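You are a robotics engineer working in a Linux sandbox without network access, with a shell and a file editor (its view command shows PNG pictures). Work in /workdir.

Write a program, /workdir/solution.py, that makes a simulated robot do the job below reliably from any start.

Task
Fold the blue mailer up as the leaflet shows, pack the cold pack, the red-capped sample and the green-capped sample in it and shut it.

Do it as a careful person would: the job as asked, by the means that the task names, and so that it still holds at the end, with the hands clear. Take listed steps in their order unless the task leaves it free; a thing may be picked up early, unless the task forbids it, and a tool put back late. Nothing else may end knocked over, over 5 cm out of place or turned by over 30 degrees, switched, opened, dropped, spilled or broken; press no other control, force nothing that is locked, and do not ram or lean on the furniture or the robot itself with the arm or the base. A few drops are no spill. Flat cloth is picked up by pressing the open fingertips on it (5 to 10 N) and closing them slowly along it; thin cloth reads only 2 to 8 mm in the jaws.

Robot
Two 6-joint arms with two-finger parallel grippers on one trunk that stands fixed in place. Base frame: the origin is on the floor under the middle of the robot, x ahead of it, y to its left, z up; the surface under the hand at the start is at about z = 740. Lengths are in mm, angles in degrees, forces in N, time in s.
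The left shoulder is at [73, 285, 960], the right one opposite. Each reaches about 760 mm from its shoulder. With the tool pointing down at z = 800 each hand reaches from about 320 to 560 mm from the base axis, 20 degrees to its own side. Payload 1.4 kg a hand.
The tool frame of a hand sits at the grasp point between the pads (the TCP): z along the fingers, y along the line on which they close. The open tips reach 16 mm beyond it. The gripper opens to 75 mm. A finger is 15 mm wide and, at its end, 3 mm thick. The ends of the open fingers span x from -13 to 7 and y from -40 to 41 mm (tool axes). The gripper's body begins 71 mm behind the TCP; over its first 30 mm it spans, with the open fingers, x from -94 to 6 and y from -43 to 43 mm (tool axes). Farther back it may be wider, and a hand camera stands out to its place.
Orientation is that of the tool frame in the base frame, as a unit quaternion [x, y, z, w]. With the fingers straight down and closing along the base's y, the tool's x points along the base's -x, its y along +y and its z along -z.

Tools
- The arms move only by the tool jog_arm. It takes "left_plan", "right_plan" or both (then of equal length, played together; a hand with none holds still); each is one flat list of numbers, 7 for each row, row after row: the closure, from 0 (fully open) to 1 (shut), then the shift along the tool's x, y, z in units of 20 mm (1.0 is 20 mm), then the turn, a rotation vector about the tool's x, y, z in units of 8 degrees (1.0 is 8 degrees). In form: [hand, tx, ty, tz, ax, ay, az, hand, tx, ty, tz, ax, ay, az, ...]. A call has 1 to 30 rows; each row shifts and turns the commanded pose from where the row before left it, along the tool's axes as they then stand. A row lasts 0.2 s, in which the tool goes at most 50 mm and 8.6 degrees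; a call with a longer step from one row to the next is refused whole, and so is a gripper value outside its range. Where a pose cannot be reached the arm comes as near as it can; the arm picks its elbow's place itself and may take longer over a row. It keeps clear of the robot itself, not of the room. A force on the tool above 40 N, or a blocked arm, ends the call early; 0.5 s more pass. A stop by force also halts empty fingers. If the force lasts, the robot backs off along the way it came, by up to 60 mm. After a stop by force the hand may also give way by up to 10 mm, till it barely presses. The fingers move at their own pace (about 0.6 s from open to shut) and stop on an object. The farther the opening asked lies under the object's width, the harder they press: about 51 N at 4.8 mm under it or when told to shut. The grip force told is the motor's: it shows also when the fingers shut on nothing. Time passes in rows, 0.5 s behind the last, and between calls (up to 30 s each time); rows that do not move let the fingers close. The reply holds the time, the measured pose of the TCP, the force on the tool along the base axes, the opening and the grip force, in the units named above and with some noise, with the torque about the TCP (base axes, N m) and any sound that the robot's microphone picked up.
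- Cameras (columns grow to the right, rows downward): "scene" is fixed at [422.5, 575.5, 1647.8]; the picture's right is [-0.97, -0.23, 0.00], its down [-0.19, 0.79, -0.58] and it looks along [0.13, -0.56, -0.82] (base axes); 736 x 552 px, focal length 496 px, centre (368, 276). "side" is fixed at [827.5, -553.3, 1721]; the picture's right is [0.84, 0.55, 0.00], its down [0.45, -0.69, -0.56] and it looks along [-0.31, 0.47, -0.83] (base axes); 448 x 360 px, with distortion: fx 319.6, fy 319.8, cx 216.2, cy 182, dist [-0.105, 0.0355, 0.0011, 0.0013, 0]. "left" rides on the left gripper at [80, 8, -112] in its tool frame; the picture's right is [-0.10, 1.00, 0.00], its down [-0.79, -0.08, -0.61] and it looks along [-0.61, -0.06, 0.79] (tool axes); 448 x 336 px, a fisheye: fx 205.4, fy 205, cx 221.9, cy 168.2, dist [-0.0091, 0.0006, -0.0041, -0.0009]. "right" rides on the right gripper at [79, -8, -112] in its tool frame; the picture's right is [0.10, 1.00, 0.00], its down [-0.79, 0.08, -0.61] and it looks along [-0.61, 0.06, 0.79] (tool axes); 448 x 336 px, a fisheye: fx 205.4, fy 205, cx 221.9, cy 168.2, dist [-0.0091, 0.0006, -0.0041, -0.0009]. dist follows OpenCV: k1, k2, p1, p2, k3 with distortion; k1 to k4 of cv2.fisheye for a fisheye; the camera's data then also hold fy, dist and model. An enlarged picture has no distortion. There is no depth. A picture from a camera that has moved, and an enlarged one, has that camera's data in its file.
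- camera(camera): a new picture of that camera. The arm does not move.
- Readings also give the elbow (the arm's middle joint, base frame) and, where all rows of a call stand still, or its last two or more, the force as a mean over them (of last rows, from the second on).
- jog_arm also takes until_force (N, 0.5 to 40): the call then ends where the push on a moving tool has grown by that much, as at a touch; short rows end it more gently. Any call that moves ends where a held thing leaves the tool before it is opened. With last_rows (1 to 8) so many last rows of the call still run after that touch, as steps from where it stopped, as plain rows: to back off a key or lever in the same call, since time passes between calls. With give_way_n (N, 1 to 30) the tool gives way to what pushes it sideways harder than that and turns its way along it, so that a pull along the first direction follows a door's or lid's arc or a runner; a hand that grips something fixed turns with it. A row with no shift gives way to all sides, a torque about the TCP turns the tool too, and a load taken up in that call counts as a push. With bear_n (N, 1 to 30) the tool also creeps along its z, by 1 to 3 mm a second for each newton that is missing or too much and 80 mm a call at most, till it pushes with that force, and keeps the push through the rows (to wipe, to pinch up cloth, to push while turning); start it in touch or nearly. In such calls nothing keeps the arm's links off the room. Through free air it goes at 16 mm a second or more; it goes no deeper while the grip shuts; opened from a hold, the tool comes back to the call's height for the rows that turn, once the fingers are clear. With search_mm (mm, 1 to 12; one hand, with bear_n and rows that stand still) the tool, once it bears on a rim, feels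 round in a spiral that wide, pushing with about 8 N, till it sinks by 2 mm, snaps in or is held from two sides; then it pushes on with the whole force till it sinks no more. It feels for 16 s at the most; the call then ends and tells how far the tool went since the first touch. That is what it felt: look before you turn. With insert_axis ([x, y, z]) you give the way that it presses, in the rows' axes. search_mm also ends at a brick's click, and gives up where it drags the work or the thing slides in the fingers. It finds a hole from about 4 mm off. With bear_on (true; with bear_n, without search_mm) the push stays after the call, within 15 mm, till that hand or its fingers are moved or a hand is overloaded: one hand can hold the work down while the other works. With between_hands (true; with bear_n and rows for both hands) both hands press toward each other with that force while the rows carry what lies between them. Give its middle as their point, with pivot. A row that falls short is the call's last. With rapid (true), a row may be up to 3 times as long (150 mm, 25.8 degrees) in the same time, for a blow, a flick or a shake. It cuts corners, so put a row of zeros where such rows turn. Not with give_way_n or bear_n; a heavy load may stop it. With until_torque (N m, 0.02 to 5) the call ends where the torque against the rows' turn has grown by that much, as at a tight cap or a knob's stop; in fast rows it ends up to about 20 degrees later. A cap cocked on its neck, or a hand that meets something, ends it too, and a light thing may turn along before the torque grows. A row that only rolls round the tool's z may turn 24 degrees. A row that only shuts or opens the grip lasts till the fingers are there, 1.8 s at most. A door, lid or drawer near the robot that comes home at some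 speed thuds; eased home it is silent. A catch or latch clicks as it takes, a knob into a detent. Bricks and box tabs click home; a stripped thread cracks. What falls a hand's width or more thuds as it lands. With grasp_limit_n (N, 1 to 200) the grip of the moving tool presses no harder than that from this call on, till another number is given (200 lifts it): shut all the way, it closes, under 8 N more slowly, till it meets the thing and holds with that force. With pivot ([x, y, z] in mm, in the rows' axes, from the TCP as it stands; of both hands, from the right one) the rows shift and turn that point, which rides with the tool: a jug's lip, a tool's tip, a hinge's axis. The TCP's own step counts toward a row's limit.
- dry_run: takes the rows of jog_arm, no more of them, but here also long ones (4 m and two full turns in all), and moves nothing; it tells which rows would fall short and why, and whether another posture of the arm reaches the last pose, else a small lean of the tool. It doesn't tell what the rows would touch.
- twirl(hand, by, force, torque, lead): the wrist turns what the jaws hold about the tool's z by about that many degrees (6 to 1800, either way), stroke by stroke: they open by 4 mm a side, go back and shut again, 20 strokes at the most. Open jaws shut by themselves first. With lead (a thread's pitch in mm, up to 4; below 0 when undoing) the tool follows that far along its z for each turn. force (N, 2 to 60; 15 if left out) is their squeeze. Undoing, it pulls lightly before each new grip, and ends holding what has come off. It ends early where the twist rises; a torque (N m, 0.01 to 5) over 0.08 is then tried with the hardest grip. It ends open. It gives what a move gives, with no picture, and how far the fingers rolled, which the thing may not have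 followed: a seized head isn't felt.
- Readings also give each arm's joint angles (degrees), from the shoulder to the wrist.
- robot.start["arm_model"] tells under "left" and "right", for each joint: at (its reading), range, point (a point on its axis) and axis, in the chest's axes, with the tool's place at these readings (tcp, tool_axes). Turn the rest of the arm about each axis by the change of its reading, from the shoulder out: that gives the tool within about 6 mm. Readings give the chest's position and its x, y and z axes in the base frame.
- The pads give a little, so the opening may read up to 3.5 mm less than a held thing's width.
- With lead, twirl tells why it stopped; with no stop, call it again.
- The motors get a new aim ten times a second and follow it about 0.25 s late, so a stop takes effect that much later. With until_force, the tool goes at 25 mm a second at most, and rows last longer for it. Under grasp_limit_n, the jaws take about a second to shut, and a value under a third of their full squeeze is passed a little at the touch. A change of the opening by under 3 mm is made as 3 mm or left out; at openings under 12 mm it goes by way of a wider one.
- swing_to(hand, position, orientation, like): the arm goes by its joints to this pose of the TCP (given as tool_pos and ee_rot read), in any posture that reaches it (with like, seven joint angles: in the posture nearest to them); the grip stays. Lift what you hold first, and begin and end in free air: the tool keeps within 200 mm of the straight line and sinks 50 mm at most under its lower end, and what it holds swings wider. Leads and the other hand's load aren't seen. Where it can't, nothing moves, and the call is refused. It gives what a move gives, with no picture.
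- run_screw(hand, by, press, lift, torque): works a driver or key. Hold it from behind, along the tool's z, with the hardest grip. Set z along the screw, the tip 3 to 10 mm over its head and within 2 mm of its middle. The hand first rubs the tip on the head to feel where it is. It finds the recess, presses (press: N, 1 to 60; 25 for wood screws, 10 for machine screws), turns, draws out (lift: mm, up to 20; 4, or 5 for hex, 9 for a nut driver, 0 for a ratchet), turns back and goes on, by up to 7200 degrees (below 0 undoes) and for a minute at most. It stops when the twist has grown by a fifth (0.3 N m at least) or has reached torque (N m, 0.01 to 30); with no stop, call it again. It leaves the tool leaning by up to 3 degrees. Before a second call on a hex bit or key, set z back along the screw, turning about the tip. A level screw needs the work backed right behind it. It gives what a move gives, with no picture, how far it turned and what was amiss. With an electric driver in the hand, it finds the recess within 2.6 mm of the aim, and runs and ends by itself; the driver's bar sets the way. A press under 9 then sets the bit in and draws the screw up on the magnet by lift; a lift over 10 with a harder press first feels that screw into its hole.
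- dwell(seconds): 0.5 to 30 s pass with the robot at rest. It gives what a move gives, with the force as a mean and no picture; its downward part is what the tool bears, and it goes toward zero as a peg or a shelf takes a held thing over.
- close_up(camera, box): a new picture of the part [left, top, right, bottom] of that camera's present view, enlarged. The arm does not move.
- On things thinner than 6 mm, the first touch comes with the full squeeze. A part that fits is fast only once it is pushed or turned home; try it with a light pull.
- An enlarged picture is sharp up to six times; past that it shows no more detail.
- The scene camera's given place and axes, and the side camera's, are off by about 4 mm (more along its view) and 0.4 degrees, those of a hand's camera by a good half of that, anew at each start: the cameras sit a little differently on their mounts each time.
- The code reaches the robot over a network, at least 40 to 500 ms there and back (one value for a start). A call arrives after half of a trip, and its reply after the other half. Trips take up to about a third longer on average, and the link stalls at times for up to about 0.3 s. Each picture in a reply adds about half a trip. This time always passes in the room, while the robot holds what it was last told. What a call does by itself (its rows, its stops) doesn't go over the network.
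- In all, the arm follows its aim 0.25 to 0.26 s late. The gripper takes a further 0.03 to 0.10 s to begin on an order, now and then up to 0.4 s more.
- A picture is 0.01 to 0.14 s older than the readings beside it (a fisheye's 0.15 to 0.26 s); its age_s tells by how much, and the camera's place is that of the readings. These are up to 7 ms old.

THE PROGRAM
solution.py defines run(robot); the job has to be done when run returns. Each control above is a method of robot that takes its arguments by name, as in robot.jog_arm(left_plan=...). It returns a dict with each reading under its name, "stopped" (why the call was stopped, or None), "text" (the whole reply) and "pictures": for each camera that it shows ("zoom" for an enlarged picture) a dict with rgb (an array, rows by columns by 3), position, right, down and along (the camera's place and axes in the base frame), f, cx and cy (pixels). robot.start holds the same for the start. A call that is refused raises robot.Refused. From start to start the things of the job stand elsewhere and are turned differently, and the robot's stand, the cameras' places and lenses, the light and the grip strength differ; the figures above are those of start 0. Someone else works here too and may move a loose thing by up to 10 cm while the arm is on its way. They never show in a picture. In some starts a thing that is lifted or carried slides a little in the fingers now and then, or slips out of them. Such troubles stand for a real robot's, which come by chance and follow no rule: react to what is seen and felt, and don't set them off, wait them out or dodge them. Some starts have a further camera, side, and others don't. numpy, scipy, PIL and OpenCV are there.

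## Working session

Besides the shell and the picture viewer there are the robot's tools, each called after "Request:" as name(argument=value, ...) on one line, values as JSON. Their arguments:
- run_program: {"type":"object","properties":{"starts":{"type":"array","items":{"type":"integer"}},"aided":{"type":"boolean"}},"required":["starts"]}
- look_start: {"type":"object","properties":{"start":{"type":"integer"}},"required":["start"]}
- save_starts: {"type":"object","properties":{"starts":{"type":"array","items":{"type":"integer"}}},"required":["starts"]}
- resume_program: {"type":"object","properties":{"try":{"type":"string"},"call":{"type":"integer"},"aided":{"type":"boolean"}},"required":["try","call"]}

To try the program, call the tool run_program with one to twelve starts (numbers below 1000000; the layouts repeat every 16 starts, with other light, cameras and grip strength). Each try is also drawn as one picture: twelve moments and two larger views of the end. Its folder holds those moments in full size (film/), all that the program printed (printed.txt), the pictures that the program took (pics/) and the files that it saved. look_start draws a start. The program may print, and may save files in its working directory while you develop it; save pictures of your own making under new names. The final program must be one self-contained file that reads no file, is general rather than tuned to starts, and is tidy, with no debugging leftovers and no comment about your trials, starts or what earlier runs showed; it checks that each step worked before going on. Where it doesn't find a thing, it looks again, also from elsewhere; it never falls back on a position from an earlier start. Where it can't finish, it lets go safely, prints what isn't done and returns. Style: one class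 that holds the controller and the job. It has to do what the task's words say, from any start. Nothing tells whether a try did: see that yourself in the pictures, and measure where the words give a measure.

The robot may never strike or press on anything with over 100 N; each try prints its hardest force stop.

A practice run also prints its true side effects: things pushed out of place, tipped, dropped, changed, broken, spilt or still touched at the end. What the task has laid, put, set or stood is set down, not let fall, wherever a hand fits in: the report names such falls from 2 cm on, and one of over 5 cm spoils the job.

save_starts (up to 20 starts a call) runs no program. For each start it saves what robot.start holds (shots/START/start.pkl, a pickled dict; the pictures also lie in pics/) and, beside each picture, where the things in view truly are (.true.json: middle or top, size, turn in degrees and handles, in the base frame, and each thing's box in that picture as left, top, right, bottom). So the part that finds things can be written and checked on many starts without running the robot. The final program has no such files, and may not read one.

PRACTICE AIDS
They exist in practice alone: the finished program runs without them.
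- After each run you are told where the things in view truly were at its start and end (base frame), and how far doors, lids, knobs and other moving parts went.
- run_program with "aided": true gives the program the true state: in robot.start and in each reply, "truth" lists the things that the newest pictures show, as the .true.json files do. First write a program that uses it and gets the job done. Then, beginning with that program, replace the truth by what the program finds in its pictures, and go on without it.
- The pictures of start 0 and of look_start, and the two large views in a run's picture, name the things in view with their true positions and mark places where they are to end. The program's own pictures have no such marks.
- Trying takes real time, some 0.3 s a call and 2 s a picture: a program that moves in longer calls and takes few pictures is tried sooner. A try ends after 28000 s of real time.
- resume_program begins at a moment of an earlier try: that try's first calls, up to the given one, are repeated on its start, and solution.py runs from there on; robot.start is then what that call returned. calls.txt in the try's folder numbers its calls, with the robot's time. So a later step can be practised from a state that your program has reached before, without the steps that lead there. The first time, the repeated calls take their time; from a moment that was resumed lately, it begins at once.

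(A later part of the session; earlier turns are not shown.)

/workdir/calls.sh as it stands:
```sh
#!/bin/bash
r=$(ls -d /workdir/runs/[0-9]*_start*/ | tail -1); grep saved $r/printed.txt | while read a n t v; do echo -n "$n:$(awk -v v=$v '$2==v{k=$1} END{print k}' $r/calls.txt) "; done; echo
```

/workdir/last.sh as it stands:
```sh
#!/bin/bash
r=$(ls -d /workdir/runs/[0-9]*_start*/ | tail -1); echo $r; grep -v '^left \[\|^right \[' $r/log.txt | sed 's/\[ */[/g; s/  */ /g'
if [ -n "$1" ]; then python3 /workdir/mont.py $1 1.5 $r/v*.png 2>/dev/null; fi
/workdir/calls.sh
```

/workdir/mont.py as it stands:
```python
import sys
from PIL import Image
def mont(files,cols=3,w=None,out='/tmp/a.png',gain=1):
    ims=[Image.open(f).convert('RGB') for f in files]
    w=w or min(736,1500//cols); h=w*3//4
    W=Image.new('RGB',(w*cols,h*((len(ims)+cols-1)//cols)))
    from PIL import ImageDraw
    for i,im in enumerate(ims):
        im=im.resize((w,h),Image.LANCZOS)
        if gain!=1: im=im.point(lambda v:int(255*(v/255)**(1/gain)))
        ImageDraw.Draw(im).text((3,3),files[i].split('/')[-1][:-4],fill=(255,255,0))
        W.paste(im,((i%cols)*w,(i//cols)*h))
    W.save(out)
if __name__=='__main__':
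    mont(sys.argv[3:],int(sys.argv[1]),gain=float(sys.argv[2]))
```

```bash
cd /workdir; ./last.sh 3
```

```text
/workdir/runs/057_start6/
412 pinched 2.2 l[98.9 96. 34.6] e[-2.6 1. 1.1] F[0.4 0.1 -2.8] lfe=88 rbe=93 lbe=90 F=85 lo=41 lt=12 li=1 box[402 65 742] -1 t0
 near left {'back ear+/fing': 0}
416 52 l[54. 97.6 47.4] e[-6.9 2.7 -5.3] F[-3.1 1.3 -0.5] rfe=89 lfe=88 rbe=93 lbe=90 F=85 B=51 lo=40 lt=12 li=1 box[400 67 741] -1 t0
 near left {'back ear+/fing': 0}
424 let go rfe=89 lfe=88 rbe=93 lbe=90 F=85 B=22 lo=40 lt=12 li=1 box[409 66 765] -1 t22
431 pinched 2.2 l[81.2 96.4 43.4] e[-5.2 1.4 -2.8] F[-0.1 0.1 1. ] rfe=89 lfe=88 rbe=93 lbe=89 F=85 B=22 lo=40 lt=12 li=1 box[409 67 765] -1 t22
 near left {'back ear+/fing': 0}
435 74.2 l[34.2 97.9 43.5] e[-7.3 3.1 -5.2] F[-4. 1.6 -0.4] rfe=89 lfe=88 rbe=93 lbe=90 F=84 B=52 lo=40 lt=12 li=1 box[402 68 741] -1 t0
 near left {'front ear+/fing': 4}
444 let go rfe=89 lfe=88 rbe=93 lbe=90 F=84 B=23 lo=39 lt=12 li=1 box[411 68 765] -1 t23
450 pinched 1.9 l[83.1 96.3 45.1] e[-2.6 1.3 -1.5] F[-0. -0.1 -0.9] rfe=89 lfe=88 rbe=93 lbe=90 F=84 B=23 lo=39 lt=12 li=1 box[411 69 765] -1 t23
 near left {'back ear+/fing': 0}
454 75.1 l[34.9 96.7 45.1] e[-6. 1.7 -3.3] F[-0.9 1.1 -3.9] rfe=89 lfe=88 rbe=93 lbe=90 F=84 B=52 lo=39 lt=12 li=1 box[406 69 741] -1 t0
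 near left {'front ear+/fing': 5}
462 let go rfe=89 lfe=88 rbe=93 lbe=90 F=84 B=25 lo=39 lt=12 li=1 box[413 70 768] -1 t25
469 pinched 1.9 l[79.6 97.4 46.7] e[-4.5 2.5 -0.7] F[-0. -0.2 0.3] rfe=89 lfe=88 rbe=93 lbe=90 F=84 B=25 lo=39 lt=12 li=1 box[413 72 768] -1 t25
 near left {'back ear+/fing': 0}
472 77.2 l[33.1 97.9 44.7] e[-6. 3. -2.9] F[-3.1 1.3 -2.1] rfe=89 lfe=88 rbe=93 lbe=90 F=84 B=52 lo=39 lt=12 li=1 box[407 73 741] -1 t0
 near left {'front ear+/fing': 3}
481 let go rfe=89 lfe=88 rbe=93 lbe=90 F=84 B=25 lo=39 lt=12 li=1 box[416 72 768] -1 t25
488 pinched 1.9 l[79.5 96.4 45.4] e[-4.7 1.5 -2. ] F[-0.2 0.1 1.2] rfe=89 lfe=88 rbe=93 lbe=90 F=84 B=25 lo=39 lt=12 li=1 box[416 73 768] -1 t25
 near left {'back ear+/fing': 0}
491 77.0 l[32.6 97.5 43.8] e[-6.7 2.6 -3.8] F[-3.4 1.4 -1.1] rfe=89 lfe=88 rbe=93 lbe=90 F=84 B=52 lo=39 lt=12 li=1 box[410 74 741] -1 t0
 near left {'front ear+/fing': 2}
500 let go rfe=89 lfe=88 rbe=93 lbe=90 F=84 B=25 lo=39 lt=12 li=1 box[417 74 767] -1 t25
506 pinched 1.9 l[81.7 97.8 46.4] e[-2.7 2.8 -0.9] F[0.1 -0.3 -1.5] rfe=89 lfe=88 rbe=93 lbe=90 F=84 B=25 lo=39 lt=12 li=1 box[417 77 767] -1 t25
 near left {'back ear+/fing': 0}
510 76.8 l[34. 99.3 45.7] e[-5.5 4.4 -2. ] F[-3.1 0.9 -1.7] rfe=89 lfe=88 rbe=93 lbe=90 F=84 B=52 lo=39 lt=12 li=1 box[411 77 741] -1 t0
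 near left {'front ear+/fing': 4}
519 let go rfe=89 lfe=88 rbe=93 lbe=90 F=84 B=25 lo=39 lt=12 li=1 box[419 77 768] -1 t25
525 pinched 1.9 l[80.8 96.9 45.1] e[-3.4 2. -2.3] F[-0.1 -0. 0.2] rfe=89 lfe=88 rbe=93 lbe=90 F=84 B=25 lo=39 lt=12 li=1 box[418 78 768] -1 t25
 near left {'back ear+/fing': 0}
529 77.0 l[33.8 98.1 44.9] e[-5.5 3.2 -2.7] F[-4.6 1.3 0.1] rfe=89 lfe=88 rbe=93 lbe=90 F=84 B=52 lo=39 lt=12 li=1 box[412 78 741] -1 t0
 near left {'front ear+/fing': 4}
538 let go rfe=89 lfe=88 rbe=93 lbe=90 F=84 B=25 lo=38 lt=12 li=1 box[419 79 768] -1 t25
544 pinched 1.9 l[78.7 97.8 46. ] e[-5.4 2.9 -1.5] F[-0.1 -0.1 1. ] rfe=89 lfe=88 rbe=93 lbe=90 F=84 B=25 lo=38 lt=12 li=1 box[419 81 768] -1 t25
 near left {'back ear+/fing': 0}
548 77.1 l[31.7 98.7 43.4] e[-7.5 3.9 -4.3] F[-3.8 1.4 -1.5] rfe=89 lfe=88 rbe=93 lbe=90 F=84 B=52 lo=38 lt=12 li=1 box[413 82 741] -1 t0
 near left {'front ear+/fing': 1}
558 let go rfe=89 lfe=88 rbe=93 lbe=90 F=84 B=25 lo=38 lt=12 li=1 box[421 81 767] -1 t25
564 pinched 1.9 l[81.4 96.9 45.6] e[-3.1 2. -1.6] F[-0.1 -0.1 -0.4] rfe=89 lfe=88 rbe=93 lbe=90 F=84 B=25 lo=38 lt=12 li=1 box[422 82 767] -1 t25
 near left {'back ear+/fing': 0}
567 76.6 l[33.7 97.3 44.9] e[-5.9 2.4 -2.9] F[-2.7 1.2 -1.9] rfe=89 lfe=88 rbe=93 lbe=90 F=84 B=52 lo=38 lt=12 li=1 box[415 82 741] -1 t0
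 near left {'front ear+/fing': 4}
577 let go rfe=89 lfe=88 rbe=93 lbe=90 F=84 B=25 lo=38 lt=12 li=1 box[423 83 768] -1 t25
583 pinched 1.9 l[79.9 97.4 45.8] e[-4.2 2.4 -1.6] F[-0. -0.2 -0.1] rfe=89 lfe=88 rbe=93 lbe=90 F=84 B=25 lo=38 lt=12 li=1 box[422 85 767] -1 t25
 near left {'back ear+/fing': 0}
587 77.1 l[32.7 97.9 44.4] e[-6.5 3. -3.2] F[-2.8 1.2 -2.3] rfe=89 lfe=88 rbe=93 lbe=90 F=84 B=52 lo=38 lt=12 li=1 box[416 85 741] -1 t0
 near left {'front ear+/fing': 3}
596 let go rfe=89 lfe=88 rbe=93 lbe=90 F=84 B=25 lo=38 lt=12 li=1 box[424 86 768] -1 t25
602 pinched 1.9 l[80.2 97.5 45.4] e[-3.9 2.6 -2.1] F[-0. -0.2 -0.1] rfe=88 lfe=87 rbe=93 lbe=90 F=84 B=25 lo=38 lt=12 li=1 box[424 88 768] -1 t25
 near left {'back ear+/fing': 0}
606 77.1 l[33.6 99.3 43.5] e[-5.5 4.4 -4.1] F[-6.1 1.3 0.9] rfe=88 lfe=87 rbe=93 lbe=90 F=84 B=52 lo=38 lt=12 li=1 box[418 88 741] -1 t0
 near left {'front ear+/fing': 3}
614 let go rfe=88 lfe=87 rbe=93 lbe=90 F=84 B=25 lo=38 lt=12 li=1 box[425 88 767] -1 t25
620 pinched 1.9 l[78.9 96.8 45.2] e[-5.4 1.9 -2.2] F[-0.1 0.1 0.8] rfe=88 lfe=87 rbe=93 lbe=89 F=84 B=25 lo=38 lt=12 li=1 box[425 89 767] -1 t25
 near left {'back ear+/fing': 0}
624 76.9 l[32.7 97.9 42.8] e[-6.6 3. -4.9] F[-6.6 1.7 2.2] rfe=88 lfe=87 rbe=93 lbe=90 F=84 B=52 lo=38 lt=12 li=1 box[419 89 741] -1 t0
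 near left {'front ear+/fing': 2}
633 let go rfe=88 lfe=87 rbe=92 lbe=90 F=84 B=25 lo=38 lt=12 li=1 box[426 90 767] -1 t25
639 pinched 1.9 l[80.8 97.6 46. ] e[-3.7 2.7 -1.2] F[0.1 -0.2 -0.7] rfe=88 lfe=87 rbe=92 lbe=90 F=84 B=24 lo=38 lt=12 li=1 box[426 92 767] -1 t25
 near left {'back ear+/fing': 0}
643 76.6 l[32.7 97.7 44.4] e[-6.8 2.8 -3.4] F[-3.9 1.4 -1. ] rfe=88 lfe=87 rbe=92 lbe=90 F=84 B=52 lo=38 lt=12 li=1 box[420 93 741] -1 t0
 near left {'front ear+/fing': 3}
653 let go rfe=88 lfe=87 rbe=92 lbe=90 F=84 B=25 lo=38 lt=12 li=1 box[430 93 767] -1 t25
659 pinched 1.9 l[80.5 97.7 45.9] e[-4. 2.8 -1.4] F[-0.1 -0.2 0.3] rfe=88 lfe=87 rbe=92 lbe=90 F=84 B=24 lo=38 lt=12 li=1 box[429 95 767] -1 t25
 near left {'back ear+/fing': 0}
662 76.6 l[33.2 98.1 44.8] e[-6.4 3.2 -3.1] F[-4.1 1.2 -0.4] rfe=88 lfe=87 rbe=92 lbe=90 F=84 B=52 lo=38 lt=12 li=1 box[423 96 741] -1 t0
 near left {'front ear+/fing': 4}
671 let go rfe=88 lfe=87 rbe=92 lbe=90 F=84 B=25 lo=38 lt=12 li=1 box[433 95 767] -1 t25
678 pinched 1.9 l[80. 97.6 46.4] e[-4.2 2.7 -1. ] F[0. -0.2 -0.2] rfe=88 lfe=87 rbe=92 lbe=90 F=84 B=25 lo=38 lt=12 li=2 box[433 97 767] -1 t25
 near left {'back ear+/fing': 0}
681 77.0 l[34. 98.4 44.7] e[-5.3 3.5 -3. ] F[-4. 1. -0.4] rfe=88 lfe=87 rbe=92 lbe=91 F=84 B=52 lo=38 lt=12 li=2 box[427 98 741] -2 t0
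 near left {'front ear+/fing': 4}
690 let go rfe=88 lfe=87 rbe=92 lbe=90 F=84 B=25 lo=38 lt=12 li=2 box[435 98 768] -1 t25
697 pinched 1.9 l[80.1 98.2 45.2] e[-4. 3.3 -2.2] F[0.1 -0.3 -0.9] rfe=88 lfe=87 rbe=92 lbe=90 F=84 B=25 lo=38 lt=12 li=2 box[435 100 768] -1 t25
 near left {'back ear+/fing': 0}
700 77.1 l[33. 98.5 43.5] e[-6.1 3.6 -4.2] F[-7.6 1.6 2.5] rfe=88 lfe=87 rbe=92 lbe=90 F=84 B=52 lo=38 lt=12 li=2 box[429 101 741] -1 t0
 near left {'front ear+/fing': 3}
710 let go rfe=88 lfe=87 rbe=92 lbe=90 F=84 B=25 lo=38 lt=12 li=2 box[436 100 767] -1 t25
716 pinched 1.9 l[81.2 97.5 44.5] e[-3. 2.6 -2.9] F[-0.1 -0.2 -0.5] rfe=88 lfe=87 rbe=92 lbe=89 F=84 B=25 lo=38 lt=12 li=2 box[437 101 767] -1 t25
 near left {'back ear+/fing': 0}
720 77.0 l[34.2 98. 44.1] e[-5. 3.1 -3.6] F[-6.2 1.4 0.7] rfe=88 lfe=87 rbe=92 lbe=90 F=84 B=52 lo=38 lt=12 li=2 box[430 102 741] -1 t0
 near left {'front ear+/fing': 4}
728 let go rfe=88 lfe=87 rbe=92 lbe=90 F=84 B=24 lo=38 lt=12 li=2 box[437 102 767] -1 t24
735 pinched 1.9 l[80.6 97.9 44.4] e[-4.1 3. -2.8] F[0. -0.2 -0.1] rfe=88 lfe=87 rbe=92 lbe=90 F=84 B=24 lo=38 lt=12 li=2 box[437 104 767] -1 t24
 near left {'back ear+/fing': 0}
738 76.4 l[33.8 98.4 43.6] e[-5.9 3.5 -4.4] F[-4. 1. -0.9] rfe=88 lfe=87 rbe=92 lbe=90 F=84 B=52 lo=38 lt=12 li=2 box[431 104 741] -1 t0
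 near left {'front ear+/fing': 3}
748 let go rfe=88 lfe=87 rbe=92 lbe=90 F=84 B=25 lo=38 lt=12 li=2 box[439 104 767] -1 t25
754 pinched 1.9 l[80.5 97.1 45.1] e[-4. 2.1 -2.1] F[-0. -0.1 -0. ] rfe=88 lfe=87 rbe=92 lbe=90 F=84 B=25 lo=38 lt=12 li=2 box[439 106 767] -1 t25
 near left {'back ear+/fing': 0}
758 76.6 l[34.1 97.4 43.8] e[-5.5 2.5 -4. ] F[-7.2 1.5 3.1] rfe=88 lfe=87 rbe=92 lbe=90 F=84 B=52 lo=38 lt=12 li=2 box[433 106 741] -1 t0
 near left {'front ear+/fing': 4}
768 let go rfe=88 lfe=87 rbe=92 lbe=90 F=84 B=24 lo=38 lt=12 li=2 box[441 106 767] -1 t24
774 pinched 2.2 l[79.7 96.8 42.7] e[-5. 1.8 -4.4] F[-0.1 0. 0.9] rfe=88 lfe=87 rbe=92 lbe=89 F=84 B=24 lo=38 lt=12 li=2 box[441 107 767] -1 t24
 near left {'back ear+/fing': 0}
778 76.4 l[33.8 98.1 41.8] e[-5.9 3.2 -6.1] F[-8.6 1.7 3. ] rfe=88 lfe=87 rbe=92 lbe=89 F=84 B=52 lo=38 lt=12 li=2 box[434 108 741] -1 t0
 near left {'front ear+/fing': 2}
787 let go rfe=88 lfe=87 rbe=92 lbe=90 F=84 B=25 lo=37 lt=12 li=2 box[443 108 767] 0 t25
793 pinched 1.9 l[79.8 97.6 45.1] e[-4.6 2.6 -2.1] F[-0.2 -0.1 1.2] rfe=88 lfe=87 rbe=92 lbe=90 F=84 B=25 lo=37 lt=12 li=2 box[443 110 767] -1 t25
 near left {'back ear+/fing': 0}
797 76.7 l[33.1 98.1 43.7] e[-6.5 3.1 -4.1] F[-4.6 1.2 -0.4] rfe=88 lfe=87 rbe=92 lbe=90 F=84 B=52 lo=37 lt=12 li=2 box[436 111 741] -1 t0
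 near left {'front ear+/fing': 3}
806 let go rfe=88 lfe=87 rbe=92 lbe=90 F=84 B=25 lo=37 lt=12 li=2 box[445 111 767] -1 t25
813 pinched 1.9 l[79.3 97.6 46.2] e[-4.8 2.7 -1.2] F[-0.3 -0.1 1.5] rfe=88 lfe=87 rbe=92 lbe=90 F=84 B=25 lo=37 lt=12 li=2 box[445 113 767] -1 t25
 near left {'back ear+/fing': 0}
816 77.0 l[33.3 97.8 43.7] e[-6. 2.9 -4. ] F[-4. 1. -0.8] rfe=88 lfe=87 rbe=92 lbe=90 F=84 B=52 lo=37 lt=12 li=2 box[439 114 741] -2 t0
 near left {'front ear+/fing': 3}
826 let go rfe=88 lfe=87 rbe=92 lbe=90 F=84 B=25 lo=37 lt=12 li=2 box[448 113 768] -1 t25
832 pinched 1.9 l[79.5 97.2 44.8] e[-4.6 2.3 -2.7] F[-0.1 -0. 0.4] rfe=88 lfe=87 rbe=92 lbe=89 F=84 B=25 lo=37 lt=12 li=2 box[448 114 768] -1 t25
 near left {'back ear+/fing': 0}
836 77.2 l[33.2 97.7 43.1] e[-5.9 2.8 -4.5] F[-5. 1.2 -0. ] rfe=88 lfe=87 rbe=92 lbe=90 F=84 B=52 lo=37 lt=12 li=2 box[441 114 741] -1 t0
 near left {'front ear+/fing': 3}
845 let go rfe=88 lfe=87 rbe=92 lbe=90 F=84 B=25 lo=37 lt=12 li=2 box[448 115 768] -1 t25
852 pinched 1.9 l[81. 98.2 45.8] e[-3.1 3.2 -1.6] F[0.1 -0.3 -1.1] rfe=88 lfe=87 rbe=92 lbe=90 F=84 B=25 lo=37 lt=12 li=2 box[448 118 768] -1 t25
 near left {'back ear+/fing': 0}
855 77.1 l[34.1 98.5 44.5] e[-5. 3.6 -3.1] F[-5.4 1. 0.2] rfe=88 lfe=87 rbe=92 lbe=90 F=84 B=52 lo=37 lt=12 li=2 box[442 118 741] -2 t0
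 near left {'front ear+/fing': 4}
865 let go rfe=88 lfe=87 rbe=92 lbe=90 F=84 B=25 lo=37 lt=12 li=2 box[450 117 768] -1 t25
872 pinched 1.9 l[80.5 97.3 44.5] e[-3.6 2.3 -2.9] F[-0.1 -0.1 0. ] rfe=88 lfe=87 rbe=92 lbe=89 F=84 B=25 lo=37 lt=12 li=2 box[450 119 768] -1 t25
 near left {'back ear+/fing': 0}
875 77.1 l[34.2 98.1 43.4] e[-5. 3.2 -4.3] F[-7.7 1.4 2.7] rfe=88 lfe=87 rbe=92 lbe=90 F=84 B=52 lo=37 lt=12 li=2 box[443 119 741] -1 t0
 near left {'front ear+/fing': 3}
884 let go rfe=88 lfe=87 rbe=92 lbe=90 F=84 B=25 lo=37 lt=12 li=2 box[451 120 768] -1 t25
891 pinched 1.9 l[79.1 98.2 45.2] e[-5. 3.2 -2.3] F[-0.3 -0.1 1.7] rfe=88 lfe=87 rbe=92 lbe=89 F=84 B=25 lo=37 lt=12 li=2 box[451 122 768] -1 t25
 near left {'back ear+/fing': 0}
895 77.1 l[33.6 98.2 43.1] e[-5.6 3.2 -4.5] F[-6.5 1.2 1.3] rfe=88 lfe=87 rbe=92 lbe=90 F=84 B=52 lo=37 lt=12 li=2 box[445 122 741] -1 t0
 near left {'front ear+/fing': 3}
904 let go rfe=88 lfe=87 rbe=92 lbe=90 F=84 B=25 lo=37 lt=12 li=2 box[453 122 767] -1 t25
911 pinched 2.2 l[81.6 97.3 43.9] e[-2.8 2.4 -3.4] F[0.1 -0.2 -1.3] rfe=88 lfe=87 rbe=92 lbe=89 F=84 B=25 lo=37 lt=12 li=2 box[453 124 767] -1 t25
 near left {'back ear+/fing': 0}
914 76.8 l[35.2 98. 43.6] e[-4.3 3.1 -4.1] F[-8.3 1.4 2.6] rfe=88 lfe=87 rbe=92 lbe=90 F=84 B=52 lo=37 lt=12 li=2 box[447 124 741] -1 t0
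 near left {'front ear+/fing': 4}
924 let go rfe=88 lfe=87 rbe=92 lbe=90 F=84 B=24 lo=37 lt=12 li=2 box[454 125 766] -1 t23
930 pinched 2.2 l[81.2 97.9 43.6] e[-4.1 2.9 -3.2] F[0.1 -0.3 -0.5] rfe=88 lfe=87 rbe=92 lbe=90 F=84 B=24 lo=37 lt=12 li=2 box[454 127 766] -1 t23
 near left {'back ear+/fing': 0}
934 75.6 l[35.4 99.2 42.7] e[-5. 4.2 -5.5] F[-9.2 1.3 3.6] rfe=88 lfe=87 rbe=92 lbe=90 F=84 B=52 lo=37 lt=12 li=2 box[448 127 741] -1 t0
 near left {'front ear+/fing': 3}
943 let go rfe=88 lfe=87 rbe=92 lbe=90 F=84 B=25 lo=37 lt=12 li=2 box[456 127 768] -1 t25
950 pinched 1.9 l[80.7 97.9 44.2] e[-3.3 2.9 -3.3] F[-0.1 -0.3 0.3] rfe=88 lfe=87 rbe=92 lbe=90 F=84 B=25 lo=37 lt=12 li=2 box[456 129 768] -1 t25
 near left {'back ear+/fing': 0}
953 77.3 l[34.1 98.3 43.6] e[-4.9 3.3 -4. ] F[-6.9 1.3 1.1] rfe=88 lfe=87 rbe=92 lbe=90 F=84 B=52 lo=37 lt=12 li=2 box[449 129 741] -1 t0
 near left {'front ear+/fing': 3}
963 let go rfe=88 lfe=87 rbe=92 lbe=90 F=84 B=25 lo=37 lt=12 li=2 box[456 129 767] -1 t25
969 pinched 2.2 l[80.1 98.8 42.9] e[-4. 3.9 -4.5] F[-0. -0.3 0.1] rfe=88 lfe=87 rbe=92 lbe=90 F=84 B=25 lo=37 lt=12 li=2 box[456 132 767] -1 t25
 near left {'back ear+/fing': 1}
973 77.0 l[34.8 100.3 42.3] e[-4.4 5.4 -5.3] F[-10.2 1.2 4.3] rfe=88 lfe=87 rbe=92 lbe=90 F=84 B=52 lo=37 lt=12 li=2 box[450 133 741] -1 t0
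 near left {'front ear+/fing': 3}
982 let go rfe=88 lfe=87 rbe=92 lbe=90 F=84 B=25 lo=37 lt=12 li=2 box[457 131 767] -1 t25
989 pinched 1.9 l[80.4 97.3 45.1] e[-4. 2.4 -2.2] F[0. -0.2 -0.1] rfe=88 lfe=87 rbe=92 lbe=90 F=84 B=25 lo=37 lt=12 li=2 box[457 133 767] -1 t25
 near left {'back ear+/fing': 0}
992 76.8 l[34.1 98. 43.3] e[-5.3 3. -4.4] F[-4. 0.9 -1.5] rfe=88 lfe=87 rbe=92 lbe=90 F=84 B=52 lo=37 lt=12 li=2 box[451 134 741] -1 t0
 near left {'front ear+/fing': 3}
1001 let go rfe=88 lfe=87 rbe=92 lbe=90 F=84 B=25 lo=37 lt=12 li=2 box[460 134 768] -1 t25
1008 pinched 1.9 l[81.8 96.4 44.4] e[-2.2 1.5 -3.1] F[0.2 -0.2 -1.6] rfe=88 lfe=87 rbe=92 lbe=89 F=84 B=25 lo=37 lt=12 li=2 box[460 134 768] -1 t25
 near left {'back ear+/fing': 0}
1012 77.3 l[35.2 98.5 44.5] e[-3.9 3.6 -3.1] F[-7.1 1. 1.6] rfe=88 lfe=87 rbe=92 lbe=90 F=84 B=52 lo=37 lt=12 li=2 box[454 135 741] -1 t0
 near left {'front ear+/fing': 4}
1021 let go rfe=88 lfe=87 rbe=92 lbe=90 F=84 B=25 lo=37 lt=12 li=2 box[461 135 767] 0 t25
1027 pinched 1.9 l[81.3 96.3 44.5] e[-3.2 1.3 -2.8] F[-0.1 -0.1 0. ] rfe=88 lfe=87 rbe=92 lbe=90 F=84 B=25 lo=37 lt=12 li=2 box[462 135 767] -1 t25
 near left {'back ear+/fing': 0}
1031 76.7 l[34.6 97.4 43.3] e[-5. 2.5 -4.5] F[-6.3 1.2 0.5] rfe=88 lfe=87 rbe=92 lbe=90 F=84 B=52 lo=37 lt=12 li=2 box[455 135 741] -1 t0
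 near left {'front ear+/fing': 3}
1040 let go rfe=88 lfe=87 rbe=92 lbe=90 F=84 B=25 lo=37 lt=12 li=2 box[463 136 768] 0 t25
1047 pinched 2.2 l[80.8 97.5 42.5] e[-3.3 2.5 -4.9] F[-0.1 -0.1 0. ] rfe=88 lfe=87 rbe=92 lbe=89 F=84 B=25 lo=37 lt=12 li=2 box[463 137 768] 0 t25
 near left {'back ear+/fing': 0}
1051 77.1 l[34.3 99.3 42. ] e[-4.9 4.3 -5.6] F[-8. 1. 2.2] rfe=88 lfe=87 rbe=92 lbe=90 F=84 B=52 lo=37 lt=12 li=2 box[455 138 741] 0 t0
 near left {'front ear+/fing': 2}
1060 let go rfe=88 lfe=87 rbe=92 lbe=90 F=84 B=25 lo=37 lt=12 li=2 box[463 138 768] 0 t25
1067 pinched 2.2 l[77.4 98.5 39.3] e[-6.8 3.4 -8.2] F[-0.3 -0.2 3.4] rfe=88 lfe=87 rbe=92 lbe=90 F=84 B=25 lo=37 lt=12 li=2 box[462 141 768] 0 t25
< truncated lines 173-846 >
...rbe=90 lbe=90 F=82 B=25 lo=35 lt=13 li=2 box[476 298 767] 16 t25
 near left {'back ear+/fing': 0}
3726 77.3 l[37.3 100.1 39.6] e[-3.2 4.4 -8. ] F[-11. -3. 5.5] rfe=86 lfe=84 rbe=90 lbe=90 F=82 B=53 lo=35 lt=13 li=2 box[467 297 741] 16 t0
 near left {'front ear+/fing': 2, 'back ear+/fing': 2}
3735 let go rfe=86 lfe=84 rbe=90 lbe=90 F=82 B=25 lo=35 lt=13 li=2 box[476 298 767] 16 t25
3741 pinched 2.2 l[82.9 96.9 41.4] e[-1.8 1.4 -6. ] F[0.6 -0.1 -4.3] rfe=86 lfe=84 rbe=90 lbe=90 F=82 B=25 lo=35 lt=13 li=2 box[476 299 767] 16 t25
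 near left {'back ear+/fing': 0}
3745 77.0 l[37.9 99.1 43. ] e[-2.5 3.5 -4.7] F[-8.4 -2. 3.3] rfe=86 lfe=84 rbe=90 lbe=90 F=82 B=53 lo=35 lt=13 li=2 box[469 298 741] 16 t0
 near left {'front ear+/fing': 5, 'back ear+/fing': 4}
3754 let go rfe=86 lfe=84 rbe=90 lbe=90 F=82 B=25 lo=35 lt=13 li=2 box[477 299 768] 16 t25
3760 pinched 2.2 l[81.7 96.8 38.2] e[-2.9 1. -9.3] F[0.5 -0.1 -2.8] rfe=86 lfe=84 rbe=90 lbe=90 F=82 B=25 lo=35 lt=13 li=2 box[476 300 768] 16 t25
 near left {'back ear+/fing': 0}
3764 77.1 l[37.4 98.4 40. ] e[-2.7 2.7 -7.6] F[-9.5 -2.4 4.4] rfe=86 lfe=84 rbe=90 lbe=90 F=82 B=53 lo=35 lt=13 li=2 box[467 299 741] 16 t0
 near left {'front ear+/fing': 2, 'back ear+/fing': 3}
3773 let go rfe=86 lfe=84 rbe=90 lbe=90 F=82 B=25 lo=35 lt=13 li=2 box[475 302 767] 16 t25
3780 pinched 2.2 l[82.5 97.2 40.3] e[-2.3 1.6 -7.1] F[0.8 -0.1 -5.1] rfe=86 lfe=84 rbe=90 lbe=90 F=82 B=25 lo=35 lt=13 li=2 box[474 303 767] 16 t25
 near left {'back ear+/fing': 0}
3784 76.9 l[38.5 98.1 42.2] e[-1.7 2.7 -5.5] F[-9.3 -2.3 4.9] rfe=86 lfe=84 rbe=90 lbe=90 F=82 B=53 lo=35 lt=13 li=2 box[467 302 741] 15 t0
 near left {'front ear+/fing': 5, 'back ear+/fing': 3}
3793 let go rfe=86 lfe=84 rbe=90 lbe=90 F=82 B=26 lo=35 lt=13 li=2 box[474 304 768] 16 t26
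3800 pinched 2.2 l[82.3 96.4 39.2] e[-1.7 1. -8.5] F[0.7 -0. -4.4] rfe=86 lfe=84 rbe=90 lbe=90 F=82 B=26 lo=35 lt=13 li=2 box[473 305 768] 16 t26
 near left {'back ear+/fing': 0}
3803 77.8 l[37.2 98.1 41.2] e[-2.3 2.6 -6.1] F[-7.6 -1.7 2.7] rfe=86 lfe=84 rbe=90 lbe=90 F=82 B=53 lo=35 lt=13 li=2 box[464 303 741] 15 t0
 near left {'front ear+/fing': 3, 'back ear+/fing': 3}
3813 let go rfe=86 lfe=84 rbe=90 lbe=90 F=82 B=26 lo=35 lt=13 li=2 box[470 306 768] 16 t26
3820 pinched 2.2 l[80.2 97.3 39.5] e[-4.1 1.3 -8.1] F[0.5 -0.2 -2.2] rfe=86 lfe=84 rbe=90 lbe=90 F=82 B=26 lo=35 lt=13 li=2 box[469 307 768] 15 t26
 near left {'back ear+/fing': 0}
3823 77.6 l[37.4 98.1 40.8] e[-2.2 2.6 -6.7] F[-7.9 -1.8 3.1] rfe=86 lfe=84 rbe=90 lbe=90 F=82 B=53 lo=35 lt=13 li=2 box[462 305 741] 15 t0
 near left {'front ear+/fing': 3, 'back ear+/fing': 3}
3832 let go rfe=86 lfe=84 rbe=90 lbe=90 F=82 B=25 lo=35 lt=13 li=2 box[471 307 768] 16 t25
3839 pinched 2.2 l[82.6 96.9 39.9] e[-1.8 1.5 -7.7] F[0.7 -0.2 -4.3] rfe=86 lfe=84 rbe=90 lbe=90 F=82 B=25 lo=35 lt=13 li=2 box[471 307 768] 16 t25
 near left {'back ear+/fing': 0}
3843 77.4 l[38.7 97.2 41.9] e[-0.9 2. -5.6] F[-7.4 -1.5 2. ] rfe=86 lfe=84 rbe=90 lbe=90 F=82 B=53 lo=35 lt=13 li=2 box[464 306 741] 15 t0
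 near left {'front ear+/fing': 4, 'back ear+/fing': 3}
3852 let go rfe=86 lfe=84 rbe=90 lbe=90 F=82 B=26 lo=35 lt=13 li=2 box[470 308 768] 15 t26
3858 pinched 2.2 l[82.2 97.9 41.2] e[-2.1 2.4 -6.5] F[0.4 -0.3 -2.9] rfe=86 lfe=84 rbe=90 lbe=90 F=82 B=26 lo=35 lt=13 li=2 box[469 310 768] 15 t26
 near left {'back ear+/fing': 0}
3862 77.8 l[37.7 98.8 42.9] e[-2. 3.4 -4.5] F[-5.7 -1.5 1.1] rfe=86 lfe=84 rbe=90 lbe=90 F=82 B=53 lo=35 lt=13 li=2 box[462 309 741] 15 t0
 near left {'front ear+/fing': 5, 'back ear+/fing': 4}
3871 let go rfe=86 lfe=84 rbe=90 lbe=90 F=82 B=26 lo=35 lt=13 li=2 box[468 310 768] 15 t26
3878 pinched 2.2 l[82.4 97.6 42. ] e[-1.9 2.2 -5.7] F[0.6 -0.2 -4.1] rfe=86 lfe=84 rbe=90 lbe=90 F=82 B=26 lo=35 lt=13 li=2 box[467 311 768] 15 t26
 near left {'back ear+/fing': 0}
3882 77.8 l[37.5 98.5 43.6] e[-2. 3.1 -3.8] F[-3.5 -0.9 -1.3] rfe=86 lfe=84 rbe=90 lbe=90 F=82 B=53 lo=35 lt=13 li=2 box[460 310 741] 14 t0
 near left {'front ear+/fing': 5, 'back ear+/fing': 5}
3891 let go rfe=86 lfe=84 rbe=90 lbe=90 F=82 B=25 lo=35 lt=13 li=2 box[469 312 768] 15 t25
3897 pinched 2.2 l[84.2 96.4 41.6] e[-0.3 1.4 -5.9] F[0.6 -0. -5. ] rfe=86 lfe=84 rbe=90 lbe=89 F=82 B=25 lo=35 lt=13 li=2 box[469 312 768] 15 t25
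 near left {'back ear+/fing': 0}
3901 77.2 l[38.3 97.5 44. ] e[-1.5 2.2 -3.6] F[-2.9 -0.5 -2.1] rfe=86 lfe=84 rbe=90 lbe=90 F=82 B=53 lo=35 lt=13 li=2 box[462 311 741] 15 t0
 near left {'back ear+/fing': 4}
3910 let go rfe=86 lfe=84 rbe=90 lbe=89 F=82 B=25 lo=35 lt=13 li=2 box[469 312 768] 15 t25
3917 pinched 2.2 l[83.9 96.5 40.4] e[-0.6 1.4 -7.1] F[0.6 -0.2 -4.8] rfe=86 lfe=84 rbe=90 lbe=89 F=82 B=25 lo=35 lt=13 li=2 box[470 313 768] 15 t25
 near left {'back ear+/fing': 0}
3921 77.1 l[39.3 97.6 43.6] e[-0.7 2.6 -4. ] F[-5.1 -1.2 0.1] rfe=86 lfe=84 rbe=90 lbe=90 F=82 B=53 lo=35 lt=13 li=2 box[462 312 741] 15 t0
 near left {'back ear+/fing': 3}
3930 let go rfe=86 lfe=84 rbe=90 lbe=89 F=82 B=26 lo=35 lt=13 li=2 box[468 313 768] 15 t26
3936 pinched 2.2 l[82.6 97.2 41.3] e[-1.6 1.9 -6.4] F[0.7 -0.1 -4.7] rfe=86 lfe=84 rbe=90 lbe=89 F=82 B=26 lo=35 lt=13 li=2 box[469 314 768] 15 t26
 near left {'back ear+/fing': 0}
3940 77.8 l[38.2 98.2 43.2] e[-1.3 2.9 -4.2] F[-4.7 -1.2 -0.1] rfe=86 lfe=84 rbe=90 lbe=90 F=82 B=53 lo=35 lt=13 li=2 box[461 313 741] 14 t0
 near left {'front ear+/fing': 5, 'back ear+/fing': 4}
3950 let go rfe=86 lfe=84 rbe=90 lbe=90 F=82 B=25 lo=35 lt=13 li=2 box[468 315 768] 15 t25
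3956 pinched 2.2 l[82.7 97.2 39.7] e[-1.9 1.8 -7.8] F[0.7 0. -4.8] rfe=86 lfe=84 rbe=90 lbe=89 F=82 B=25 lo=35 lt=13 li=2 box[469 315 768] 15 t25
 near left {'back ear+/fing': 0}
3960 77.2 l[39.6 97.5 41.7] e[-0.3 2.6 -5.9] F[-8.5 -2.2 3.9] rfe=86 lfe=84 rbe=90 lbe=90 F=82 B=53 lo=35 lt=13 li=2 box[462 314 741] 15 t0
 near left {'front ear+/fing': 4, 'back ear+/fing': 2}
3969 let go rfe=86 lfe=84 rbe=90 lbe=89 F=82 B=26 lo=35 lt=13 li=2 box[469 316 768] 15 t26
3976 pinched 2.2 l[81. 96.7 37.6] e[-2.9 1. -10.1] F[0.6 -0.2 -2.9] rfe=86 lfe=84 rbe=90 lbe=90 F=82 B=26 lo=35 lt=13 li=2 box[469 317 768] 15 t26
 near left {'back ear+/fing': 0}
3980 77.8 l[37.4 98.3 40. ] e[-2.1 2.8 -7.3] F[-7.1 -2. 2.3] rfe=86 lfe=84 rbe=90 lbe=91 F=82 B=53 lo=35 lt=13 li=2 box[458 316 741] 14 t0
 near left {'front ear+/fing': 2, 'back ear+/fing': 3}
3989 let go rfe=86 lfe=84 rbe=90 lbe=89 F=82 B=25 lo=35 lt=13 li=2 box[470 318 767] 15 t25
3996 pinched 2.2 l[85. 96.9 41.1] e[0.1 2. -6.3] F[0.7 0. -5.6] rfe=86 lfe=84 rbe=90 lbe=90 F=82 B=25 lo=35 lt=13 li=2 box[470 317 767] 15 t25
 near left {'back ear+/fing': 0}
3999 76.8 l[39.8 97.3 44.3] e[-0.3 2.3 -3.5] F[-4.9 -1.1 -0. ] rfe=86 lfe=84 rbe=90 lbe=90 F=82 B=53 lo=35 lt=13 li=2 box[463 317 741] 15 t0
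 near left {'back ear+/fing': 3}
4009 let go rfe=86 lfe=84 rbe=90 lbe=90 F=82 B=26 lo=35 lt=13 li=2 box[471 318 768] 15 t26
4015 pinched 2.2 l[84.9 97.4 41.5] e[0.7 2.6 -6.2] F[0.8 -0.1 -6.4] rfe=86 lfe=84 rbe=90 lbe=90 F=82 B=26 lo=35 lt=13 li=2 box[471 319 768] 15 t26
 near left {'back ear+/fing': 0}
4019 77.8 l[39.6 98.2 45. ] e[0.1 3.3 -2.3] F[-5.8 -1.5 1.6] rfe=86 lfe=84 rbe=90 lbe=90 F=82 B=53 lo=35 lt=13 li=2 box[463 319 741] 14 t0
 near left {'back ear+/fing': 4}
4028 let go rfe=86 lfe=84 rbe=90 lbe=90 F=82 B=25 lo=35 lt=13 li=2 box[471 320 768] 15 t25
4035 pinched 2.2 l[84.3 98.2 42.1] e[-0.6 3.2 -5.4] F[0.8 -0.1 -6. ] rfe=86 lfe=84 rbe=90 lbe=90 F=82 B=25 lo=35 lt=13 li=2 box[470 323 768] 14 t25
 near left {'back ear+/fing': 0}
4039 77.2 l[40.1 99.4 45.1] e[-0.2 4.5 -2.5] F[-5.1 -1.6 0.5] rfe=86 lfe=84 rbe=90 lbe=91 F=82 B=53 lo=35 lt=13 li=2 box[464 322 741] 14 t0
 near left {'back ear+/fing': 3}
4049 let go rfe=86 lfe=84 rbe=90 lbe=90 F=82 B=26 lo=35 lt=13 li=2 box[472 324 768] 15 t26
4055 pinched 2.2 l[83.2 98.1 40.4] e[-1.2 2.9 -7.4] F[0.7 0.1 -5.3] rfe=86 lfe=84 rbe=90 lbe=90 F=82 B=26 lo=35 lt=13 li=2 box[472 326 768] 15 t26
 near left {'back ear+/fing': 0}
4059 77.8 l[39.2 98.7 42.3] e[-0.5 3.7 -5. ] F[-6.8 -2. 2. ] rfe=86 lfe=84 rbe=90 lbe=90 F=82 B=53 lo=35 lt=13 li=2 box[465 325 741] 14 t0
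 near left {'front ear+/fing': 4, 'back ear+/fing': 3}
4069 let go rfe=86 lfe=84 rbe=90 lbe=90 F=82 B=25 lo=35 lt=13 li=2 box[471 327 768] 15 t25
4075 pinched 2.2 l[84.8 98.2 39.2] e[-0. 3.3 -8.4] F[0.8 -0. -6.3] rfe=86 lfe=84 rbe=90 lbe=90 F=82 B=25 lo=35 lt=13 li=2 box[471 329 768] 15 t25
 near left {'back ear+/fing': 0}
4079 77.3 l[40.8 98.1 42.6] e[0.8 3.4 -5. ] F[-8.3 -2.4 3. ] rfe=86 lfe=84 rbe=90 lbe=91 F=82 B=53 lo=35 lt=13 li=2 box[464 328 741] 14 t0
 near left {'back ear+/fing': 1}
4089 let go rfe=86 lfe=84 rbe=90 lbe=90 F=82 B=26 lo=35 lt=13 li=2 box[470 329 768] 15 t26
4095 pinched 2.2 l[85.1 97. 41.1] e[0.8 2.3 -6.5] F[0.9 0.1 -7.2] rfe=86 lfe=84 rbe=90 lbe=90 F=82 B=26 lo=35 lt=13 li=2 box[471 331 768] 15 t26
 near left {'back ear+/fing': 0}
4099 77.6 l[40. 97.8 44.1] e[0.4 3. -3.3] F[-6. -1.6 1.2] rfe=86 lfe=84 rbe=90 lbe=91 F=82 B=53 lo=35 lt=13 li=2 box[463 330 741] 14 t0
 near left {'back ear+/fing': 3}
4108 let go rfe=86 lfe=84 rbe=90 lbe=90 F=82 B=25 lo=35 lt=13 li=2 box[471 332 768] 15 t25
4115 pinched 2.2 l[84.8 97.2 40.5] e[0.1 2.3 -6.9] F[0.7 -0.1 -5.5] rfe=86 lfe=84 rbe=90 lbe=90 F=82 B=25 lo=35 lt=13 li=2 box[471 333 768] 15 t25
 near left {'back ear+/fing': 0}
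4119 77.1 l[41.1 98.2 44.3] e[1. 3.6 -3.4] F[-6.5 -1.8 2. ] rfe=86 lfe=84 rbe=90 lbe=90 F=82 B=53 lo=35 lt=13 li=2 box[464 332 741] 14 t0
 near left {'back ear+/fing': 2}
4128 let go rfe=86 lfe=84 rbe=90 lbe=90 F=82 B=25 lo=35 lt=13 li=2 box[472 334 768] 15 t25
4135 pinched 2.2 l[84.8 97.9 38.9] e[-0.1 2.9 -8.5] F[0.9 -0.1 -6.4] rfe=86 lfe=84 rbe=90 lbe=90 F=82 B=25 lo=35 lt=13 li=2 box[472 335 768] 15 t25
 near left {'back ear+/fing': 0}
4139 77.1 l[41. 98.8 43.1] e[0.7 4.1 -4.5] F[-8. -2.4 3.6] rfe=86 lfe=84 rbe=90 lbe=91 F=82 B=53 lo=35 lt=13 li=2 box[463 334 741] 14 t0
 near left {'back ear+/fing': 2}
4148 let go rfe=86 lfe=84 rbe=90 lbe=90 F=82 B=26 lo=35 lt=13 li=2 box[471 336 768] 15 t25
4154 pinched 2.2 l[84.4 98.4 39.7] e[-0.4 3.4 -7.9] F[0.8 -0.2 -5.6] rfe=86 lfe=84 rbe=90 lbe=90 F=82 B=25 lo=35 lt=13 li=2 box[472 339 768] 16 t25
 near left {'back ear+/fing': 0}
4158 77.5 l[40.8 98.9 42.7] e[0.7 4.2 -4.8] F[-9.1 -3. 4.8] rfe=86 lfe=84 rbe=90 lbe=91 F=82 B=53 lo=35 lt=13 li=2 box[464 338 741] 15 t0
 near left {'back ear+/fing': 2}
4167 let go rfe=86 lfe=84 rbe=90 lbe=90 F=82 B=25 lo=35 lt=13 li=2 box[472 339 768] 16 t25
4174 pinched 2.2 l[85.4 98.7 38.6] e[0.3 4. -8.9] F[0.8 -0.2 -6.2] rfe=86 lfe=84 rbe=90 lbe=90 F=82 B=25 lo=35 lt=13 li=2 box[471 342 768] 16 t25
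 near left {'back ear+/fing': 1}
4178 77.2 l[41.8 99.1 43. ] e[1.4 4.7 -4.6] F[-9. -3.1 3.6] rfe=86 lfe=84 rbe=90 lbe=91 F=82 B=53 lo=35 lt=13 li=2 box[464 341 741] 15 t0
 near left {'back ear+/fing': 1}
4186 let go rfe=86 lfe=84 rbe=90 lbe=90 F=82 B=25 lo=35 lt=13 li=2 box[471 342 768] 16 t25
4193 pinched 2.2 l[85. 97.9 40.3] e[0.1 3. -7.2] F[1.1 0. -7.8] rfe=86 lfe=84 rbe=90 lbe=90 F=82 B=25 lo=35 lt=13 li=2 box[471 344 768] 16 t25
 near left {'back ear+/fing': 0}
4197 77.2 l[41.3 98.9 43.9] e[1. 4.3 -3.7] F[-6.7 -2.2 1.7] rfe=86 lfe=84 rbe=90 lbe=91 F=82 B=53 lo=35 lt=13 li=2 box[464 343 741] 15 t0
 near left {'back ear+/fing': 2}
4207 let go rfe=86 lfe=84 rbe=90 lbe=90 F=82 B=25 lo=35 lt=13 li=2 box[471 346 768] 16 t25
4213 pinched 2.2 l[87.2 97.5 43.4] e[2.3 3.3 -4.1] F[0.8 -0. -7.3] rfe=86 lfe=84 rbe=90 lbe=90 F=82 B=25 lo=35 lt=13 li=2 box[472 347 768] 16 t25
 near left {'back ear+/fing': 0}
4217 77.2 l[42.9 98.8 47. ] e[2.5 4.6 -0.6] F[-5.6 -1.9 0.5] rfe=86 lfe=84 rbe=90 lbe=91 F=82 B=53 lo=35 lt=13 li=2 box[467 348 741] 15 t0
 near left {'back ear+/fing': 2}
4227 let go rfe=86 lfe=84 rbe=90 lbe=90 F=82 B=26 lo=35 lt=13 li=2 box[476 350 768] 16 t26
4234 pinched 2.2 l[85.5 98.2 39.4] e[0.8 3.6 -8.3] F[1. -0. -8.] rfe=86 lfe=84 rbe=90 lbe=90 F=82 B=25 lo=35 lt=13 li=2 box[476 352 768] 16 t25
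 near left {'back ear+/fing': 0}
4238 77.6 l[41.4 99.3 43.4] e[1.3 4.9 -4.1] F[-7.2 -2.5 2.7] rfe=86 lfe=84 rbe=90 lbe=91 F=82 B=53 lo=35 lt=13 li=2 box[468 351 741] 15 t0
 near left {'back ear+/fing': 1}
4247 let go rfe=86 lfe=84 rbe=90 lbe=90 F=82 B=26 lo=35 lt=13 li=2 box[476 354 768] 16 t26
4254 pinched 2.2 l[84. 98.4 37.6] e[-0.6 3.4 -10.1] F[1.3 0.1 -8.8] rfe=86 lfe=84 rbe=90 lbe=89 F=82 B=26 lo=35 lt=13 li=2 box[477 356 769] 17 t26
 near left {'back ear+/fing': 0}
4257 77.8 l[40.2 99.7 40. ] e[0.1 4.9 -7.3] F[-11.4 -4.3 7.6] rfe=86 lfe=84 rbe=90 lbe=91 F=82 B=53 lo=35 lt=13 li=2 box[464 355 741] 15 t0
 near left {'front ear+/fing': 4, 'back ear+/fing': 0}
4267 let go rfe=86 lfe=84 rbe=90 lbe=89 F=82 B=25 lo=35 lt=13 li=2 box[477 357 767] 17 t25
4274 pinched 2.2 l[80. 97.9 23.2] e[-5. 1.5 -24.1] F[1.2 -0. -5.9] rfe=86 lfe=84 rbe=90 lbe=90 F=82 B=25 lo=35 lt=13 li=2 box[476 359 767] 17 t25
 near left {'back ear+/fing': 0}
4277 76.8 l[29. 99.2 28.9] e[-11.2 1. -18.8] F[-8.5 -3.6 7.5] rfe=86 lfe=84 rbe=90 lbe=92 F=82 B=51 lo=38 lt=13 li=2 box[445 353 741] 16 t0
 near left {'front ear+/fing': 0, 'back ear+/fing': 3}
4287 let go rfe=86 lfe=84 rbe=90 lbe=86 F=82 B=24 lo=36 lt=13 li=2 box[482 361 767] 19 t24
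4294 pinched 2.2 l[86.1 97.5 34.5] e[0.5 2.8 -12.6] F[1.7 0.5 -13. ] rfe=86 lfe=84 rbe=90 lbe=90 F=82 B=24 lo=36 lt=13 li=2 box[482 362 767] 19 t24
 near left {'back ear+/fing': 0}
4298 76.4 l[40.1 99.8 39.9] e[-1.3 4.6 -8. ] F[-8.5 -3.4 4.4] rfe=86 lfe=84 rbe=90 lbe=91 F=82 B=53 lo=39 lt=13 li=2 box[468 361 741] 18 t0
 near left {'front ear+/fing': 4, 'back ear+/fing': 0}
4307 let go rfe=86 lfe=84 rbe=90 lbe=89 F=82 B=25 lo=38 lt=13 li=2 box[482 365 767] 20 t25
4314 pinched 2.2 l[93.8 98.4 43.2] e[7.6 6.3 -4.1] F[1.7 0.7 -13. ] rfe=86 lfe=84 rbe=90 lbe=90 F=82 B=25 lo=38 lt=13 li=2 box[482 367 767] 20 t25
 near left {'back ear+/fing': 0}
4318 76.7 l[45.3 97.9 50.9] e[4.5 4.7 3.1] F[-6.9 -2.7 2.2] rfe=86 lfe=84 rbe=90 lbe=91 F=82 B=53 lo=42 lt=13 li=2 box[477 366 741] 19 t0
 near left {'back ear+/fing': 3}
4327 let go rfe=86 lfe=84 rbe=90 lbe=90 F=82 B=26 lo=41 lt=13 li=2 box[485 369 768] 20 t26
4333 pinched 2.2 l[93.8 97.6 44.4] e[8.8 5.9 -3.4] F[2.6 0.9 -19.2] rfe=86 lfe=84 rbe=90 lbe=90 F=82 B=26 lo=40 lt=13 li=2 box[486 371 768] 20 t25
 near left {'back ear+/fing': 0}
4337 77.9 l[44.8 98.5 49.7] e[4.7 5.4 2.4] F[-7.1 -2.8 1.9] rfe=86 lfe=84 rbe=90 lbe=91 F=82 B=53 lo=44 lt=13 li=2 box[480 370 741] 19 t0
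 near left {'back ear+/fing': 2}
4347 let go rfe=86 lfe=84 rbe=90 lbe=90 F=82 B=26 lo=41 lt=13 li=2 box[487 372 768] 20 t26
4353 pinched 1.9 l[91.4 97.4 45.9] e[6.5 4.9 -1.8] F[3.4 1.4 -25.7] rfe=86 lfe=84 rbe=90 lbe=90 F=82 B=26 lo=41 lt=13 li=2 box[487 373 768] 20 t26
 near left {'back ear+/fing': 0}
4357 77.8 l[45.2 100. 47.2] e[4.5 6.9 -0.2] F[-10.5 -4.5 5.9] rfe=86 lfe=84 rbe=90 lbe=91 F=82 B=52 lo=43 lt=13 li=2 box[485 377 741] 19 t0
 near left {'back ear+/fing': 1}
4367 let go rfe=86 lfe=84 rbe=90 lbe=90 F=82 B=24 lo=40 lt=13 li=2 lw=1 box[492 379 767] 20 t24
```

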